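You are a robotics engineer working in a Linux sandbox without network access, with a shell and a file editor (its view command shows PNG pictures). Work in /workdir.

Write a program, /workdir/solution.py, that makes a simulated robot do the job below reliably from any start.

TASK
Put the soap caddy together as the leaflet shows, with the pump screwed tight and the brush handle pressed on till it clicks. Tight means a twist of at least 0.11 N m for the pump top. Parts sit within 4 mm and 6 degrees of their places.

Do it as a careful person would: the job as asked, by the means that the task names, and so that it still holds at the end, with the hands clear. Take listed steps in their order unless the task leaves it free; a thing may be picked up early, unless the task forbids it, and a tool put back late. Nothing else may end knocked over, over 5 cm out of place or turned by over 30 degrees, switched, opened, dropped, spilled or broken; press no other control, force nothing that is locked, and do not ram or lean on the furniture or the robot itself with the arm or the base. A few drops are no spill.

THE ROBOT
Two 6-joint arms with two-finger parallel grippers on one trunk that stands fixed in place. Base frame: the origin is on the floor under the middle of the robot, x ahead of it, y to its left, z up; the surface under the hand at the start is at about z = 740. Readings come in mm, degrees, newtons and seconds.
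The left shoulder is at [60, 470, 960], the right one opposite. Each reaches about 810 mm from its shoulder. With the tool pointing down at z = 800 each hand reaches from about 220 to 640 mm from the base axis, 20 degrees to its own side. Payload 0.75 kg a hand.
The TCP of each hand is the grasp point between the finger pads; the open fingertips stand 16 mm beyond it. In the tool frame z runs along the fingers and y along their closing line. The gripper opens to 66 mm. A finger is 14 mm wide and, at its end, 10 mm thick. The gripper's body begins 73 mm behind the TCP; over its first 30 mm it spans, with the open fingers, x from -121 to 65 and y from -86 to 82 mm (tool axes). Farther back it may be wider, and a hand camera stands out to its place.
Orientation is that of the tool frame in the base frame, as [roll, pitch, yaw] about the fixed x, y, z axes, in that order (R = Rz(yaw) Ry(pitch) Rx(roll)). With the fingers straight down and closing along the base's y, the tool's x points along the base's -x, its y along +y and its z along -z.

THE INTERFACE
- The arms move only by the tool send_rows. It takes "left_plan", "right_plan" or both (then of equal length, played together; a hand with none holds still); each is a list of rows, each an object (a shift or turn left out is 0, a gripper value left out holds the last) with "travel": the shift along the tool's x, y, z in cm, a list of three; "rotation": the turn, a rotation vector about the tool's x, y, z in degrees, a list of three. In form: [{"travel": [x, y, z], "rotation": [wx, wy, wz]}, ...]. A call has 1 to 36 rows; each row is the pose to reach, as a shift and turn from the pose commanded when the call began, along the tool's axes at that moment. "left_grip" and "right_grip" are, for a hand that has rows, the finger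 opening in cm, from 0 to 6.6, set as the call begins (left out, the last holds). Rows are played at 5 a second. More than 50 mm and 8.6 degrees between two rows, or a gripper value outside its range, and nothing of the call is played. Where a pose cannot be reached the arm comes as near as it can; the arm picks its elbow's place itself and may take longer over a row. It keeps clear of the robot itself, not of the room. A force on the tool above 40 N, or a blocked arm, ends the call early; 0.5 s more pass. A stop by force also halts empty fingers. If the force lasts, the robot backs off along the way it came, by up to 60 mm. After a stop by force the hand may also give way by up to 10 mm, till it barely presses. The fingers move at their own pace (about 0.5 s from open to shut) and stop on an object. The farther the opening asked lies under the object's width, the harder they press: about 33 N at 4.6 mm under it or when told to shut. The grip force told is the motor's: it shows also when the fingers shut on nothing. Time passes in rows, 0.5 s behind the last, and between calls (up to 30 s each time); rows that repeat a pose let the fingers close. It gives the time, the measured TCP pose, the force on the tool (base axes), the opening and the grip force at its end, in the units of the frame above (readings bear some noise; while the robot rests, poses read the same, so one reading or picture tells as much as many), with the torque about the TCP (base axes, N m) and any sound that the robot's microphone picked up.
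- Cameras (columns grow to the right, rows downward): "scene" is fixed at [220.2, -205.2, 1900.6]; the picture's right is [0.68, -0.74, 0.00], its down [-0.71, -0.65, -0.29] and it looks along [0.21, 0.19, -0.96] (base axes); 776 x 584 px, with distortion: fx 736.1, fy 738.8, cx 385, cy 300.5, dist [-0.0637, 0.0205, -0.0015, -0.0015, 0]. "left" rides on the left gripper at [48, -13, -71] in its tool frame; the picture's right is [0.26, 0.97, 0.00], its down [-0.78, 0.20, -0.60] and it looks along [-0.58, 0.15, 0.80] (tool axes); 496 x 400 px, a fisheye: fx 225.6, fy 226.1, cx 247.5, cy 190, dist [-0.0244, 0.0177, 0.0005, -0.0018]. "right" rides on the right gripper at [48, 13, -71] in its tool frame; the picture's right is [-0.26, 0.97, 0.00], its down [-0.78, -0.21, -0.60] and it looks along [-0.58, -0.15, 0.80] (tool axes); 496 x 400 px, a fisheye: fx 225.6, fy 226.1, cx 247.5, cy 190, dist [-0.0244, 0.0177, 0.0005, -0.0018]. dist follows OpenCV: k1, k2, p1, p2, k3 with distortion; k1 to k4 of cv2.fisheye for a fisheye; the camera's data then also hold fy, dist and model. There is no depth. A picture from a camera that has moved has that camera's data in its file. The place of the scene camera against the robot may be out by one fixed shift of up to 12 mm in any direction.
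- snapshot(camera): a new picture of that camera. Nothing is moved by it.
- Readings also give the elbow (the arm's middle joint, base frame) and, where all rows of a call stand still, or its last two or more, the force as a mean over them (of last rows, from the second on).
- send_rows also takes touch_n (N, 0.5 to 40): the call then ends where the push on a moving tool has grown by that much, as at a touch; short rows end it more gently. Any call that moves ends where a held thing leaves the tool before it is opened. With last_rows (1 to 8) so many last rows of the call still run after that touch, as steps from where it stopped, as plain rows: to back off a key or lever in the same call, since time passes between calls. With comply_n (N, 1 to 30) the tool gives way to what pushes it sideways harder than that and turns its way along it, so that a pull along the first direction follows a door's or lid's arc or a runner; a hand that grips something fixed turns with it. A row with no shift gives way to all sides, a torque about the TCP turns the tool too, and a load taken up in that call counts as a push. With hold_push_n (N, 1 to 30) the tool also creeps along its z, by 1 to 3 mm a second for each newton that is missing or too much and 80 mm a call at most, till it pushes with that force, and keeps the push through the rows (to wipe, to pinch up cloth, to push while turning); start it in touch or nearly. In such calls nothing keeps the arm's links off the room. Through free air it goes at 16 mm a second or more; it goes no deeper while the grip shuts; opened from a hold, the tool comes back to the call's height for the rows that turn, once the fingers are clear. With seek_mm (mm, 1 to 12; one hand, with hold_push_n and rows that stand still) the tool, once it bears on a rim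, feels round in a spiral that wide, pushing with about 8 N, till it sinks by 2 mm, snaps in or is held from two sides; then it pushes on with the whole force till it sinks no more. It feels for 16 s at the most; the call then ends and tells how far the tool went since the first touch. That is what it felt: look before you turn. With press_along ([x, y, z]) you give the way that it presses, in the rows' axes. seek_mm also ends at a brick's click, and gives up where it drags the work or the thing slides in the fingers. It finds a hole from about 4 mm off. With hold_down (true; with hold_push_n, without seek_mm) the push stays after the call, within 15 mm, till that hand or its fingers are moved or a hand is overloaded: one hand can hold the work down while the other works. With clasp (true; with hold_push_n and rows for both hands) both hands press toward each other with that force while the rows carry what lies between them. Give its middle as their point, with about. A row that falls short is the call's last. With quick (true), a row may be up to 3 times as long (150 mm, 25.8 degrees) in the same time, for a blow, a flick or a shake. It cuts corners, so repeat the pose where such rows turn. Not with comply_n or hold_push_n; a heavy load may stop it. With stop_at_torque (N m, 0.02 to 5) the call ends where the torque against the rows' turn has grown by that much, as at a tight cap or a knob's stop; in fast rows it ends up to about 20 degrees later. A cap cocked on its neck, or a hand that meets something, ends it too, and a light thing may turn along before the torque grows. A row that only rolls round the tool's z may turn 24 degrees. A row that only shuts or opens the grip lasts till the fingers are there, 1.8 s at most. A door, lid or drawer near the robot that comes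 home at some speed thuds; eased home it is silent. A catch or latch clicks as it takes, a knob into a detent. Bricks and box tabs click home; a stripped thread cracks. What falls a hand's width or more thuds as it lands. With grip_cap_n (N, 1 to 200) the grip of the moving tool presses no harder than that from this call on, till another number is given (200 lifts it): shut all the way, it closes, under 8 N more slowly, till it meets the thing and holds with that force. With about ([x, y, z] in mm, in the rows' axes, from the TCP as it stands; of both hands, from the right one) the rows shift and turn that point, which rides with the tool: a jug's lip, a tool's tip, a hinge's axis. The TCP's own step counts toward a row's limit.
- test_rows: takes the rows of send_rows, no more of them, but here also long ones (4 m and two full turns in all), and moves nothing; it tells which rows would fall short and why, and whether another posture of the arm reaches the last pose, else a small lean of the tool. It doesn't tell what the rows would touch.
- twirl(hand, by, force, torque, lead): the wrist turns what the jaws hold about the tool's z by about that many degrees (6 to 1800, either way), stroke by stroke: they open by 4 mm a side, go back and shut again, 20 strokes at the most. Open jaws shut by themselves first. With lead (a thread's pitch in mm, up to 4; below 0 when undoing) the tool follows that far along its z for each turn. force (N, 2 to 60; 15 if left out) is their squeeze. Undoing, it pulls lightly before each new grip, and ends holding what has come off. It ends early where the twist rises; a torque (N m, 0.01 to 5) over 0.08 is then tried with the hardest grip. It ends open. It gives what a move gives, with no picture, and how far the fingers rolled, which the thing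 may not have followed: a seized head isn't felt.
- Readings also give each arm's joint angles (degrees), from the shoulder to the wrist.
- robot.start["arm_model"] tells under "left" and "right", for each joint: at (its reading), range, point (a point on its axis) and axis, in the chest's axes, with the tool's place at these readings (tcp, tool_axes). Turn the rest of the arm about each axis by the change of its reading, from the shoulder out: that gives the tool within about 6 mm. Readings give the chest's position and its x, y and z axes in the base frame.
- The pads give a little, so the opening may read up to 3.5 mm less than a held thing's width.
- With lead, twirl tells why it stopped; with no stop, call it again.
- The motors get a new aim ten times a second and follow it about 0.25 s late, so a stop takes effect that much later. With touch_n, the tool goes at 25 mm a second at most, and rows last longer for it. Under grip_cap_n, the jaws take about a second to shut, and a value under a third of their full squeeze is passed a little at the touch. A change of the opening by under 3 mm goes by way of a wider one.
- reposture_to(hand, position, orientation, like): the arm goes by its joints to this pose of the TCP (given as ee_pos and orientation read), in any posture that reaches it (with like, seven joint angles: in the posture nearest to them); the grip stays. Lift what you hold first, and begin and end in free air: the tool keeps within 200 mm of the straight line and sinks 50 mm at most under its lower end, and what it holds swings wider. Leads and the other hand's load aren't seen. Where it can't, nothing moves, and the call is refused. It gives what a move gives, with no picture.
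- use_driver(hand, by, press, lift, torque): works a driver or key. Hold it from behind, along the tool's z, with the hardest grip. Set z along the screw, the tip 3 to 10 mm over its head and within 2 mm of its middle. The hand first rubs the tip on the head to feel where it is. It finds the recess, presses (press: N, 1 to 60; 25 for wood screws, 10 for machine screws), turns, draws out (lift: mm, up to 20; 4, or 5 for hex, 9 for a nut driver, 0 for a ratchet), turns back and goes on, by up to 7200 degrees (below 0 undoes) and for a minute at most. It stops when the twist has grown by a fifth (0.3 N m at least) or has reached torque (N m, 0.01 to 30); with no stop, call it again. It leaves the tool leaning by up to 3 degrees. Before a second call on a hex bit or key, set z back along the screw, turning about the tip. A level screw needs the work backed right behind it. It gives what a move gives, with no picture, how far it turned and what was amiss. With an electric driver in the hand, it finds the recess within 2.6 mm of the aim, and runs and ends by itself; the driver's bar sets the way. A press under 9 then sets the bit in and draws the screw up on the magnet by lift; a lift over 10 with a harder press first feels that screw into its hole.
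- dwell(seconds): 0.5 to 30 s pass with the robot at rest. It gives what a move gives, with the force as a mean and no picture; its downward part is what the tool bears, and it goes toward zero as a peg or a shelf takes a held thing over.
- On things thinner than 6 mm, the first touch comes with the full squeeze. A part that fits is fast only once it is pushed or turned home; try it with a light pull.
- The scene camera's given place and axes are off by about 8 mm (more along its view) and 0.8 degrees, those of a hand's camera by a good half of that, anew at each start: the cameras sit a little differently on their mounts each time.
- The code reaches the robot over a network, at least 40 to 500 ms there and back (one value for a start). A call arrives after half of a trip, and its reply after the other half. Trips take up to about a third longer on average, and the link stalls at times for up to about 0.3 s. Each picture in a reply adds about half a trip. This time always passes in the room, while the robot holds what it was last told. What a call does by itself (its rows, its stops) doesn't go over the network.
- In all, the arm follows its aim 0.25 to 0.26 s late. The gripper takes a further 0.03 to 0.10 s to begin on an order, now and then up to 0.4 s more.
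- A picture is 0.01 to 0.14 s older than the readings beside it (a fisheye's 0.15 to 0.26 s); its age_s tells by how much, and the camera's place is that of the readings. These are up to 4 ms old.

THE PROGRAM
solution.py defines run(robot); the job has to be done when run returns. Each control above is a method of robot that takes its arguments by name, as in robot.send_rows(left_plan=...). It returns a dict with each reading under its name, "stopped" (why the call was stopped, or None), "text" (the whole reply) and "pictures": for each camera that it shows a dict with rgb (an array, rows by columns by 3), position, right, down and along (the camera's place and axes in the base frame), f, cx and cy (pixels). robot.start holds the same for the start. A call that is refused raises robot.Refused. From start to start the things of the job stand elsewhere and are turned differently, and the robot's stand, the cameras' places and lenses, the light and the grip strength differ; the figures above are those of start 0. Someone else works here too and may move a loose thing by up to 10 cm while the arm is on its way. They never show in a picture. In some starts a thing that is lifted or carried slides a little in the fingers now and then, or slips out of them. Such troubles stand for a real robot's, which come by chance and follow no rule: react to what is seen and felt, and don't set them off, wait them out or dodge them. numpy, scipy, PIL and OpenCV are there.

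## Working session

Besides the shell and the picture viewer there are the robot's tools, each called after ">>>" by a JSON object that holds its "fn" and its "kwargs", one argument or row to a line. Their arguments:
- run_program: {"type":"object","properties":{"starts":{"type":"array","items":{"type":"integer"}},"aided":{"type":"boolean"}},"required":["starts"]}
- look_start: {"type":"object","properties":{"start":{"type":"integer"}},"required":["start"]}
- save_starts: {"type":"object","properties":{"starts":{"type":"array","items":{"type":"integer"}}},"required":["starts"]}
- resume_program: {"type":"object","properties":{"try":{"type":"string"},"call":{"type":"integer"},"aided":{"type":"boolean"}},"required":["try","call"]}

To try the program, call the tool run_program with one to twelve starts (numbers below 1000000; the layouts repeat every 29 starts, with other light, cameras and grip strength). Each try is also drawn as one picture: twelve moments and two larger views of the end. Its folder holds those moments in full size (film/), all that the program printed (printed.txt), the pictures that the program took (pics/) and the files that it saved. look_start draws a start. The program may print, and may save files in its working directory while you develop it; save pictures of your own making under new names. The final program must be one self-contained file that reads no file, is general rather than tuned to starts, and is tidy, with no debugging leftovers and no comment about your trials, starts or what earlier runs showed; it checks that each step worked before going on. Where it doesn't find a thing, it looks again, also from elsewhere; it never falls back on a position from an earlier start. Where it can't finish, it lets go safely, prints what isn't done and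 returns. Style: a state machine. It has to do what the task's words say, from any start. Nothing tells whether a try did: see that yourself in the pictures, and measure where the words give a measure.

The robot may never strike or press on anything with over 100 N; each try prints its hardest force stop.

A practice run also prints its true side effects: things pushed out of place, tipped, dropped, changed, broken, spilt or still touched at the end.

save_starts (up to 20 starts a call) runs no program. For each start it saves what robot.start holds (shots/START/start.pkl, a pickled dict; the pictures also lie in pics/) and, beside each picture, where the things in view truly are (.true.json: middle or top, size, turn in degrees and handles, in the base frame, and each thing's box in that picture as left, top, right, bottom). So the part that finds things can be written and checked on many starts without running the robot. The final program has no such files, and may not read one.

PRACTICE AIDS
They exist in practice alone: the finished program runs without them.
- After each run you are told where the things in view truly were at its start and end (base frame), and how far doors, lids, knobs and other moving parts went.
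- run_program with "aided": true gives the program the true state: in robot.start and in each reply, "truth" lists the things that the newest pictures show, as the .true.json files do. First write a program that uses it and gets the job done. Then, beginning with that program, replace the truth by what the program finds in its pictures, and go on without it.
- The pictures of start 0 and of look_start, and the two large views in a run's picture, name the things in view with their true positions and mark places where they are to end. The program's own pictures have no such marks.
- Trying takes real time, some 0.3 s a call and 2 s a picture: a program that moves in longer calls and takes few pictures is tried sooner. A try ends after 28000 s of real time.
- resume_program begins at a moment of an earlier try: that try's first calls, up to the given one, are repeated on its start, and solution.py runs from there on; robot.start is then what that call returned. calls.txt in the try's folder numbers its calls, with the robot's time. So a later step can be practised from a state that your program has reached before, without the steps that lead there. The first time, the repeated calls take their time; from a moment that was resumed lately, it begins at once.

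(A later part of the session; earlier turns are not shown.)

```bash
cd /workdir; ls; wc -l src/*; cat mk.sh; cat dev.json; cat devlib.py
```

```text
__pycache__
ba.py
ba0.pkl
ba1.pkl
ba2.pkl
ba2.py
ba3.pkl
ba3.py
ba4.pkl
bav.py
cpix.pkl
cstat.pkl
cstat.py
dev.json
devlib.py
dump.py
dv.py
exp1.py
exp2.py
exp3.py
exp4.py
explib.py
fing.pkl
fing.py
fing2.py
geo.py
kin.py
mdl.py
mk.sh
mont.py
parts0.py
pics
runs
shots
show.py
solution.py
src
start0
t.py
t1.py
t10.py
t11.py
t12.py
t2.py
t3.py
t4.py
t5.py
t6.py
t7.py
t8.py
t9.py
tp.py
tp2.py
tp3.py
v
  172 src/a_geo.py
  245 src/b_shape.py
   47 src/c_hand.py
  183 src/d_view.py
  313 src/e_world.py
  336 src/f_plan.py
  139 src/g_arm.py
  208 src/h_job.py
 1643 total
#!/bin/bash
# usage: mk.sh extra files...   builds solution.py from src
cd /workdir; cat src/[a-z]_*.py | grep -v '^from [a-z]_[a-z]* import \*' > solution.py; for f in "$@"; do cat $f >> solution.py; done; python -m py_compile solution.py
{"until":["choose","pump"]}

# ======== development harness
import pickle as _pickle, time as _time, os as _os, io as _io, json as _json, traceback as _tb
np.set_printoptions(precision=1,suppress=True,linewidth=200)
_NAME={'bamboo grid':'grid','brush handle':'handle','brush head':'head','caddy frame':'frame','cloth rail':'rail','drip dish':'dish','parts stand':'stand','pump top':'pump','soap bottle':'bottle','bamboo partition':'partition'}
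class _P(_pickle.Pickler):
    def persistent_id(s,o):
        if isinstance(o,type) and globals().get(o.__name__) is o and o.__name__!='Rotation': return o.__name__
        if isinstance(o,Recorder): return '_robot'
class _U(_pickle.Unpickler):
    def persistent_load(s,n): return globals().get(n)
def _dump(o): f=_io.BytesIO(); _P(f).dump(o); return f.getvalue()
def _undump(b): return _U(_io.BytesIO(b)).load()
def _light(r):
    r=dict(r); r['pictures']={c:{k:v for k,v in p.items() if k!='rgb'} for c,p in r.get('pictures',{}).items()}; return r
class Recorder:
    def __init__(s,robot):
        s._r=robot; s.start=robot.start; s.Refused=robot.Refused; s.log=[]; s.n=0; s.truth={}
    def __getattr__(s,name):
        f=getattr(s._r,name)
        def g(**k):
            s.n+=1
            try: r=f(**k)
            except s.Refused as e:
                s.log.append(dict(n=s.n,name=name,k=k,r=None,err=str(e))); raise
            s.log.append(dict(n=s.n,name=name,k=k,r=_light(r)))
            if name=='snapshot': s.rgb=r['pictures'][k['camera']]['rgb']
            return r
        return g
def _hook(job):
    look=World.look; W=job.world
    def l(self,view,first=()):
        before=_dump(self); t=_time.time(); seen=look(self,view,first); e=_robot.log[-1]
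        e.update(before=before,after=_dump(self),first=first,notes=self.notes)
        _say(f'   look {_robot.n} {view.camera} {_time.time()-t:.1f}s '+' '.join(n.replace('partition ','p') for n in self.notes)); return seen
    World.look=l
def _say(*a):
    with open('trace.txt','a') as f: __builtins_print(*a,file=f)
import builtins as _b
__builtins_print=_b.print
def print(*a):
    _say(*a)
    if not str(a[0]).startswith(' '): __builtins_print(*a)
def run(robot):
    global _robot
    _robot=Recorder(robot); cfg=_json.load(open('/workdir/dev.json')); t0=_time.time(); _os.makedirs('ck',exist_ok=True)
    if cfg.get('resume'):
        job,state,_robot.n=_undump(open(cfg['resume'],'rb').read()); state=cfg.get('state') or state; job.rig.take(robot.start)
    else: job,state=Job(_robot),'survey'
    if cfg.get('skip'): job.todo=[n for n in job.todo if n not in cfg['skip']]
    _hook(job)
    def wrap(name):
        f=getattr(Job,name)
        def g(self):
            self.rig.reading=_light(self.rig.reading); self.planner.note=self.world.last=None
            open(f'ck/{_robot.n:03d}_{name}.pkl','wb').write(_dump((self,name,_robot.n)))
            _say(f'{_robot.n} {name} {self.name} t={self.rig.reading["time_s"]:.0f} real={_time.time()-t0:.0f}'+(f' {self.plan.hand} cost {self.plan.cost:.1f} z {self.plan.grip.tool[:3,2]} at {self.plan.grip.tool[:3,3]} to {self.plan.place.holder}' if name=='watch' else ''))
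            if [name,self.todo[0] if self.todo else None]==cfg.get('until'): return None
            return f(self)
        setattr(Job,name,g)
    for n in STATES: wrap(n)
    try: job.run(globals()[state](job) if state.startswith('exp') else getattr(job,state))
    except Exception: __builtins_print(_tb.format_exc()[-900:]); _say(_tb.format_exc())
    finally: _pickle.dump(dict(start=_light(robot.start),log=_robot.log),open('log.pkl','wb')); __builtins_print('calls',_robot.n,'real',round(_time.time()-t0))
STATES=[n for n,f in vars(Job).items() if callable(f) and f.__code__.co_argcount==1 and f.__code__.co_firstlineno>=Job.survey.__code__.co_firstlineno]
```

```bash
cd /workdir; cat src/a_geo.py src/b_shape.py src/c_hand.py
```

```text
"""Assembles the soap caddy with two arms.

One estimate (World) holds the pose of every part and the errors of the arms and cameras; each picture
refines it by fitting the parts' edges. The job itself is the state machine in Job.
Lengths are in mm, angles in degrees, poses are 4 x 4 matrices.
"""
import functools
import itertools
from typing import NamedTuple

import cv2
import numpy as np
from scipy.ndimage import gaussian_filter1d
from scipy.spatial import ConvexHull
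from scipy.spatial.transform import Rotation

TABLE = 740.0
HANDS = ("left", "right")
I3, I4 = np.eye(3), np.eye(4)
UP = np.array([0.0, 0.0, 1.0])
DOWN = np.diag([-1.0, 1.0, -1.0])


# ---------------------------------------------------------------- geometry

def rot(axis, angle):
    c, s = np.cos(np.radians(angle)), np.sin(np.radians(angle))
    i, j = (axis + 1) % 3, (axis + 2) % 3
    R = np.eye(3)
    R[i, i], R[i, j], R[j, i], R[j, j] = c, -s, s, c
    return R


def rot_x(angle):
    return rot(0, angle)


def rot_y(angle):
    return rot(1, angle)


def rot_z(angle):
    return rot(2, angle)


def from_vector(w):
    return cv2.Rodrigues(np.radians(np.asarray(w, float)))[0]


def to_vector(R):
    return Rotation.from_matrix(R).as_rotvec(degrees=True)


def pose(p=(0, 0, 0), R=I3):
    M = np.eye(4)
    M[:3, :3], M[:3, 3] = R, p
    return M


def inv(M):
    return pose(-M[:3, :3].T @ M[:3, 3], M[:3, :3].T)


def apply(M, P):
    return np.asarray(P, float) @ M[:3, :3].T + M[:3, 3]


def nudge(d):
    """The pose of a shift and a rotation vector (six numbers)."""
    return pose(d[:3], from_vector(d[3:]))


def between(A, B):
    """The six numbers that lead from pose A to pose B, in A's axes."""
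    D = inv(A) @ B
    return np.r_[D[:3, 3], to_vector(D[:3, :3])]


def shifted(M, v):
    return pose(M[:3, 3] + v, M[:3, :3])


def norm(v):
    return np.linalg.norm(v, axis=-1)


def unit(v):
    return v / (norm(v)[..., None] + 1e-12)


def angle_of(a, b):
    return np.degrees(np.arccos(np.clip(unit(a) @ unit(b), -1, 1)))


def heading(v):
    return np.degrees(np.arctan2(v[1], v[0]))


def wrapped(angle, period=360):
    return (angle + period / 2) % period - period / 2


def aligning(a, b):
    """The shortest rotation that takes direction a to direction b."""
    return from_vector(unit(np.cross(a, b)) * angle_of(a, b))


def project(cam, P):
    """Pixels of points given in the camera's frame."""
    x, y, z, k = P[..., 0], P[..., 1], P[..., 2], cam["dist"]
    if cam["model"] == "fisheye":
        r = np.hypot(x, y) + 1e-9
        t = np.arctan2(r, z)
        s = t * (1 + t**2 * (k[0] + t**2 * (k[1] + t**2 * (k[2] + t**2 * k[3])))) / r
        u, v = x * s, y * s
    else:
        x, y = x / z, y / z
        r2 = x * x + y * y
        s = 1 + r2 * (k[0] + r2 * (k[1] + r2 * k[4]))
        u = x * s + 2 * k[2] * x * y + k[3] * (r2 + 2 * x * x)
        v = y * s + k[2] * (r2 + 2 * y * y) + 2 * k[3] * x * y
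    return np.stack([cam["f"] * u + cam["cx"], cam["fy"] * v + cam["cy"]], -1)


# ---------------------------------------------------------------- the arms' kinematics

SHOULDER = {"left": np.array([60.0, 470.0, 960.0]), "right": np.array([60.0, -470.0, 960.0])}
JOINT_SIGN = {"left": np.array([-1.0, 1, 1, -1, 1, -1]), "right": np.ones(6)}
UPPER, UPPER_BEND, FOREARM, HAND = 305.85, 11.227, 300.0, 199.7
JOINT_MIN = np.array([-170.0, -100, 25, -168, -100, -166])
JOINT_MAX = np.array([170.0, 68, 168, 168, 122, 166])


def arm_links(hand, q):
    """The elbow, the wrist and the tool's pose at joint angles q."""
    base = rot_z(q[0])
    fore = base @ rot_y(q[1] + q[2])
    R = fore @ rot_z(q[3]) @ rot_y(q[4]) @ rot_z(q[5])
    elbow = SHOULDER[hand] + UPPER * (base @ rot_y(q[1] + UPPER_BEND))[:, 2]
    wrist = elbow + FOREARM * fore[:, 2]
    return elbow, wrist, pose(wrist + HAND * R[:, 2], R)


def forward(hand, q):
    return arm_links(hand, q)[2]


def inverse(hand, M, near=None):
    """Joint angles for a tool pose, with the wrist in the posture nearest to near; None if it is too far."""
    w = M[:3, 3] - HAND * M[:3, 2] - SHOULDER[hand]
    d = norm(w)
    if not 40 < d < UPPER + FOREARM - 0.01:
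        return None
    bend = np.degrees(np.arccos((d * d - UPPER**2 - FOREARM**2) / (2 * UPPER * FOREARM)))
    lift = np.degrees(np.arccos((UPPER**2 + d * d - FOREARM**2) / (2 * UPPER * d)))
    q = [heading(w), np.degrees(np.arccos(w[2] / d)) - lift - UPPER_BEND, bend + UPPER_BEND]
    W = (rot_z(q[0]) @ rot_y(q[1] + q[2])).T @ M[:3, :3]
    wrist = np.array([heading(W[:, 2]), np.degrees(np.arccos(np.clip(W[2, 2], -1, 1))), heading(W[2] * [-1, 1, 0])])
    options = wrist, wrapped(wrist * [1, -1, 1] + [180, 0, 180])
    if near is None:
        return np.r_[q, options[int(abs(wrist[0]) > 90)]]
    return np.r_[q, min((near[3:] + wrapped(v - near[3:]) for v in options), key=lambda v: norm(v - near[3:]))]


def jacobian(hand, q, point):
    """The shift of a point that rides with the tool, and the tool's turn, for a degree of each joint (base axes)."""
    elbow, wrist, M = arm_links(hand, q)
    across, fore = rot_z(q[0])[:, 1], rot_z(q[0]) @ rot_y(q[1] + q[2]) @ rot_z(q[3])
    axes = np.array([UP, across, across, fore[:, 2], fore[:, 1], M[:3, 2]])
    pivots = np.array([SHOULDER[hand], SHOULDER[hand], elbow, wrist, wrist, wrist])
    return np.c_[np.radians(np.cross(axes, point - pivots)), axes].T

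from a_geo import *
# ---------------------------------------------------------------- shapes

GROUND, CREAM, BAMBOO, GREEN, BROWN, ORANGE, RED, WOOD, BRISTLE, STEEL, BLACK, WHITE, ROBOT = range(13)


class Shape:
    """A thing as convex solids, with the edges that a camera can find on it and the extra berth that it is given."""

    def __init__(self, berth=0.0):
        self.solids, self.edges, self.outlines, self.berth = [], [], [], berth

    def solid(self, material, corners):
        corners = np.array(corners, float)
        planes = ConvexHull(corners).equations
        planes = planes[np.unique(np.round(planes, 3), axis=0, return_index=True)[1]]
        middle = (corners.min(0) + corners.max(0)) / 2
        self.solids.append((material, corners, planes, middle, norm(corners - middle).max()))

    def line(self, a, b, step=5.0):
        a, b = np.array(a, float), np.array(b, float)
        n = max(1, round(norm(b - a) / step))
        self.edges += [np.r_[a + (i + 0.5) / n * (b - a), (b - a) / n, 0] for i in range(n)]

    def box(self, material, a, b, step=5.0):
        corners = np.array(list(itertools.product(*zip(a, b))), float)
        self.solid(material, corners)
        for i, bit in itertools.product(range(8), (1, 2, 4)):
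            if step and not i & bit:
                self.line(corners[i], corners[i | bit], step)

    def circle(self, r, z, M=I4, smooth=False):
        """A round edge; a smooth one shows only where it is part of the outline."""
        n = int(12 + 0.8 * r)
        for a in np.arange(n) * 2 * np.pi / n:
            along = np.array([-np.sin(a), np.cos(a), 0]) * 2 * np.pi * r / n
            self.edges.append(np.r_[apply(M, [r * np.cos(a), r * np.sin(a), z]), M[:3, :3] @ along, smooth])

    def turned(self, material, profile, M=I4, step=4.0):
        """A convex body of revolution about M's z through the profile's (radius, height) pairs."""
        a = np.arange(20) * np.pi / 10
        self.solid(material, apply(M, np.vstack([np.c_[r * np.cos(a), r * np.sin(a), z + 0 * a] for r, z in profile])))
        for (r0, z0), (r1, z1) in zip(profile, profile[1:]):
            length = np.hypot(r1 - r0, z1 - z0)
            n = max(1, round(length / step)) if step else 0
            for f in (np.arange(n) + 0.5) / max(n, 1):
                self.outlines.append(np.r_[M[:3].T.ravel(), r0 + f * (r1 - r0), z0 + f * (z1 - z0), (r1 - r0) / (z1 - z0), length / n])

    def done(self):
        self.edges, self.outlines = np.reshape(self.edges, (-1, 7)), np.reshape(self.outlines, (-1, 16))
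        self.corners = np.vstack([s[1] for s in self.solids])
        self.low, self.high = self.corners.min(0), self.corners.max(0)
        self.middle = (self.low + self.high) / 2
        self.radius = norm(self.corners - self.middle).max()
        self.planes = np.vstack([s[2] for s in self.solids])
        self.firsts = np.cumsum([0] + [len(s[2]) for s in self.solids[:-1]])
        return self

    def points(self):
        """Points along the edges of the solids, the farther apart the wider the berth."""
        step, points = 3.5 + self.berth, [self.corners]
        for _, corners, *_ in self.solids:
            hull = ConvexHull(corners)
            for face, (simplex, neighbours) in enumerate(zip(hull.simplices, hull.neighbors)):
                for i, other in enumerate(neighbours):
                    if other > face and hull.equations[face, :3] @ hull.equations[other, :3] < 0.9999:
                        a, b = corners[np.delete(simplex, i)]
                        points.append(np.linspace(a, b, 2 + int(norm(b - a) / step)))
        points = np.vstack(points)
        return points[np.unique(np.round(points / (0.7 * step)), axis=0, return_index=True)[1]]

    def samples(self, eye):
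        """Points on the edges and on the round outlines seen from eye, the stretch each stands for, and which are smooth."""
        points, stretches = [self.edges[:, :3]], [self.edges[:, 3:6]]
        axes, origin = self.outlines[:, :9].reshape(-1, 3, 3), self.outlines[:, 9:12]
        r, z, slope, length = self.outlines[:, 12:].T
        c = np.einsum("nij,nj->ni", axes, eye - origin)
        cos = (r - slope * (z - c[:, 2])) / (np.hypot(c[:, 0], c[:, 1]) + 1e-9)
        there = np.abs(cos) < 0.97
        for side in (-1, 1):
            a = np.arctan2(c[:, 1], c[:, 0]) + side * np.arccos(np.clip(cos, -1, 1))
            point = np.c_[r * np.cos(a), r * np.sin(a), z]
            along = unit(np.c_[slope * np.cos(a), slope * np.sin(a), 1 + 0 * a]) * length[:, None]
            points.append((np.einsum("nij,ni->nj", axes, point) + origin)[there])
            stretches.append(np.einsum("nij,ni->nj", axes, along)[there])
        points = np.vstack(points)
        return points, np.vstack(stretches), np.r_[self.edges[:, 6], np.zeros(len(points) - len(self.edges))] > 0

    def cast(self, eye, rays):
        """How far unit rays from eye go till they meet the shape, and the material there."""
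        far, what = np.full(len(rays), np.inf), np.zeros(len(rays), int)
        for material, _, planes, middle, radius in self.solids:
            v = middle - eye
            k = np.flatnonzero(v @ v - np.maximum(rays @ v, 0) ** 2 < radius**2)
            rate = rays[k] @ planes[:, :3].T
            t = -(planes[:, :3] @ eye + planes[:, 3]) / np.where(rate == 0, 1e-12, rate)
            enter, leave = np.where(rate < 0, t, 0).max(1), np.where(rate >= 0, t, np.inf).min(1)
            hit = (enter < leave) & (enter < far[k])
            far[k[hit]], what[k[hit]] = enter[hit], material
        return far, what

    def gap(self, points, limit):
        """A lower bound of the points' least distance from the shape, below zero inside, and limit at the most."""
        points = points[(np.abs(points - self.middle) < self.high - self.middle + limit).all(1)]
        heights = self.planes[:, :3] @ points.T + self.planes[:, 3:]
        return np.maximum.reduceat(heights, self.firsts).min(initial=limit)


SIDES = (-1, 1)
CELL_Y, DISH_FLOOR, SOCKET_X, SOCKET_Y, SOCKET_TOP = -13.9, 8.0, 80.2, 37.2, 36.0
SLOT_X, CELL_X, RAIL_BAR = 41.1, 70.6, 135.2


def dish_shape():
    s = Shape()
    s.box(CREAM, (-113, -52, 0), (113, 52, DISH_FLOOR))
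    for u in SIDES:
        s.box(CREAM, (u * 101.2, CELL_Y - 35.5, 8), (u * 108.1, CELL_Y + 35.5, 26.9), 0)
        for x, y in ((101.2, 30.2), (108.1, 35.5)):
            s.line((u * x, CELL_Y - y, 26.9), (u * x, CELL_Y + y, 26.9))
            for v in SIDES:
                s.line((u * 23.3, CELL_Y + v * y, 26.9), (u * x, CELL_Y + v * y, 26.9))
                s.line((u * 23.3, CELL_Y + v * y, 8), (u * 23.3, CELL_Y + v * y, 26.9))
        for v in SIDES:
            s.box(CREAM, (u * 23.3, CELL_Y + v * 30.2, 8), (u * 108.1, CELL_Y + v * 35.5, 26.9), 0)
        socket = pose((u * SOCKET_X, SOCKET_Y, 0))
        s.turned(CREAM, [(10.4, 8), (10.4, SOCKET_TOP)], socket)
        s.circle(10.4, SOCKET_TOP, socket)
        s.circle(6.2, SOCKET_TOP, socket)
    return s.done()


def grid_shape():
    s = Shape()
    s.box(BAMBOO, (-100, -28.9, 0), (100, 28.9, 8))
    return s.done()


def frame_shape():
    s = Shape()
    for u in SIDES:
        s.box(GREEN, (-100, u * 26.3, 0), (100, u * 28.9, 60), 0)
        s.box(GREEN, (u * 97.5, -28.9, 0), (u * 100, 28.9, 60), 0)
        for z, (x, y) in itertools.product((0, 60), ((100, 28.9), (97.5, 26.3))):
            s.line((-x, u * y, z), (x, u * y, z))
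            s.line((u * x, -y, z), (u * x, y, z))
        for v in SIDES:
            s.line((u * 100, v * 28.9, 0), (u * 100, v * 28.9, 60))
            for w in SIDES:
                s.box(GREEN, (u * SLOT_X + w * 3.3, v * 22.8, 0), (u * SLOT_X + w * 5.7, v * 26.3, 59.2), 0)
                s.line((u * SLOT_X + w * 3.3, v * 22.8, 59.2), (u * SLOT_X + w * 3.3, v * 26.3, 59.2))
    return s.done()


def partition_shape():
    s = Shape()
    s.box(BAMBOO, (-2.5, -25.5, 0), (2.5, 25.5, 74), 4)
    return s.done()


STAND_SLOTS = (pose((-50.1, 0, 8)), pose((-5.0, 0, 8)))


def stand_shape():
    s = Shape()
    s.box(BROWN, (-70, -30, 0), (70, 30, 7.7))
    post = pose((46.3, 0, 0))
    s.turned(BROWN, [(10.5, 7.7), (10.5, 82)], post)
    s.circle(10.5, 82, post)
    s.circle(4.6, 82, post)
    for slot, u in itertools.product(STAND_SLOTS, SIDES):
        s.box(BROWN, (slot[0, 3] + u * 3.3, -28, 7.7), (slot[0, 3] + u * 9.8, 28, 26), 0)
        s.line((slot[0, 3] + u * 9.8, -28, 26), (slot[0, 3] + u * 9.8, 28, 26))
    return s.done()


def bottle_shape():
    s = Shape()
    s.turned(ORANGE, [(24.3, 0), (24.3, 83), (12.6, 93.6)])
    s.turned(ORANGE, [(10.8, 93.6), (10.8, 110)])
    for r, z in ((24.3, 0), (10.8, 110), (8.3, 110)):
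        s.circle(r, z)
    s.circle(24.3, 83, smooth=True)
    return s.done()


def head_shape():
    s = Shape()
    s.turned(BRISTLE, [(20.5, 0), (20.5, 21)], step=0)
    s.turned(WOOD, [(23.85, 21), (23.85, 30.1)])
    s.turned(STEEL, [(4.6, 30.1), (4.6, 42)])
    for r, z in ((23.85, 21), (23.85, 30.1), (4.6, 42)):
        s.circle(r, z)
    return s.done()


def handle_shape():
    s = Shape()
    s.turned(RED, [(13.5, 0), (13.5, 8), (12.9, 16), (12.1, 23)])
    s.turned(RED, [(12.1, 23), (15.3, 30), (19.4, 36), (19.8, 42), (19.8, 48), (15.8, 53), (9.2, 55)], step=2)
    s.circle(13.5, 0)
    for r, z in ((19.4, 36), (19.8, 48), (15.8, 53), (9.2, 55)):
        s.circle(r, z, smooth=True)
    return s.done()


def rail_shape():
    s = Shape()
    bar = pose((0, 0, RAIL_BAR), rot_y(90))
    s.turned(WOOD, [(9, -56), (9, 56)], bar)
    for u in SIDES:
        leg = pose((u * SOCKET_X, 0, 0))
        s.turned(STEEL, [(3.8, 0), (3.8, RAIL_BAR - 12)], leg)
        s.turned(STEEL, [(3.8, u * 56), (3.8, u * 68)], bar)
        s.turned(STEEL, [(4, -9), (4, 9)], pose((u * 75.5, 0, RAIL_BAR - 4.7), rot_y(-45 * u)), 0)
        s.circle(3.8, 0, leg)
        s.circle(9, u * 56, bar)
    return s.done()


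def pump_shape():
    s = Shape()
    s.turned(WHITE, [(2.5, 0), (2.5, 57.4)])
    s.turned(BLACK, [(14.75, 57.4), (14.75, 75)])
    s.turned(STEEL, [(4.6, 75), (4.6, 89.9)])
    s.turned(BLACK, [(10.6, 89.9), (10.6, 100.3)])
    s.box(BLACK, (-3.7, -35.3, 94), (3.7, -10, 100.3), 4)
    for r, z in ((2.5, 0), (14.75, 57.4), (14.75, 75), (10.6, 89.9), (10.6, 100.3)):
        s.circle(r, z)
    return s.done()


def leaflet_shape():
    s = Shape(berth=6)
    corners = [(-210, 0, 0), (210, 0, 0), (210, 142, 264), (-210, 142, 264)]
    s.solid(CREAM, corners + [(x, y + 3, z) for x, y, z in corners])
    for a, b in zip(corners, corners[1:] + corners[:1]):
        s.line(a, b, 12)
    return s.done()


SHAPES = {"leaflet": leaflet_shape(), "dish": dish_shape(), "grid": grid_shape(), "frame": frame_shape(),
          "stand": stand_shape(), "partition 1": partition_shape(), "partition 2": partition_shape(), "bottle": bottle_shape(),
          "head": head_shape(), "handle": handle_shape(), "rail": rail_shape(), "pump": pump_shape()}
from b_shape import *
FINGER_TIP = np.array([(8.4, 0.7, 17.2), (-1.4, 0.1, 15.8), (-1.4, 2, 15.8)])
FINGER_WINDOW = np.array([(0.2, 2.8, -6.2), (-11.2, 5.7, -39.9)])
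FINGER_KNEE = np.array([(19.3, 23.55, -36), (19.3, 5.6, -36), (-19.75, 5.2, -36), (-19.75, 22, -36)])
FINGER_ROOT = np.array([(x, y, z) for x, z in ((26, -55), (-25.5, -55), (21, -74), (-21, -74)) for y in (6.8, 27)])


@functools.lru_cache(maxsize=None)
def finger_shape(opening):
    s = Shape()
    for u in SIDES:
        tip, knee, root, window = ((p + [0, opening / 2, 0]) * [1, u, 1] for p in (FINGER_TIP, FINGER_KNEE, FINGER_ROOT, FINGER_WINDOW))
        s.solid(ROBOT, np.r_[tip, knee])
        s.solid(ROBOT, np.r_[knee, root])
        s.line(0.75 * tip[0] + 0.25 * tip[1], 0.25 * tip[0] + 0.75 * tip[1], 1.5)
        s.line(0.97 * tip[1] + 0.03 * knee[2], knee[2], 2)
        s.line(0.3 * tip[0] + 0.7 * knee[0], 0.96 * tip[0] + 0.04 * knee[0], 2)
        s.line(*window, 2)
    return s.done()


def body_shape(side):
    """The gripper behind its fingers, with the lens on that side."""
    s = Shape(berth=5)
    s.box(ROBOT, (-21, -84, -104), (19, 84, -73), 0)
    s.box(ROBOT, (-38, -42, -116), (32, 42, -80), 0)
    s.box(ROBOT, (-121, -24, -152), (-68, 24, -96), 0)
    s.box(ROBOT, (-68, -22, -142), (-30, 22, -112), 0)
    s.box(ROBOT, (32, 0, -100), (65, 27 * side, -71), 0)
    s.turned(ROBOT, [(36, -HAND - 20), (36, -116)], step=0)
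    return s.done()


def link_shape():
    s = Shape(berth=15)
    s.turned(ROBOT, [(38, -20), (38, 320)], step=0)
    return s.done()


BODY, LINK = {"left": body_shape(-1), "right": body_shape(1)}, link_shape()


def arm_things(hand, q, opening):
    """Shape and pose of an arm's fingers, gripper, forearm and upper arm."""
    elbow, wrist, M = arm_links(hand, q)
    links = [(LINK, pose(a, rot_z(q[0]) @ rot_y(pitch))) for a, pitch in ((elbow, q[1] + q[2]), (SHOULDER[hand], q[1] + UPPER_BEND))]
    return [(finger_shape(round(4 * opening) / 4), M), (BODY[hand], M)] + links
```

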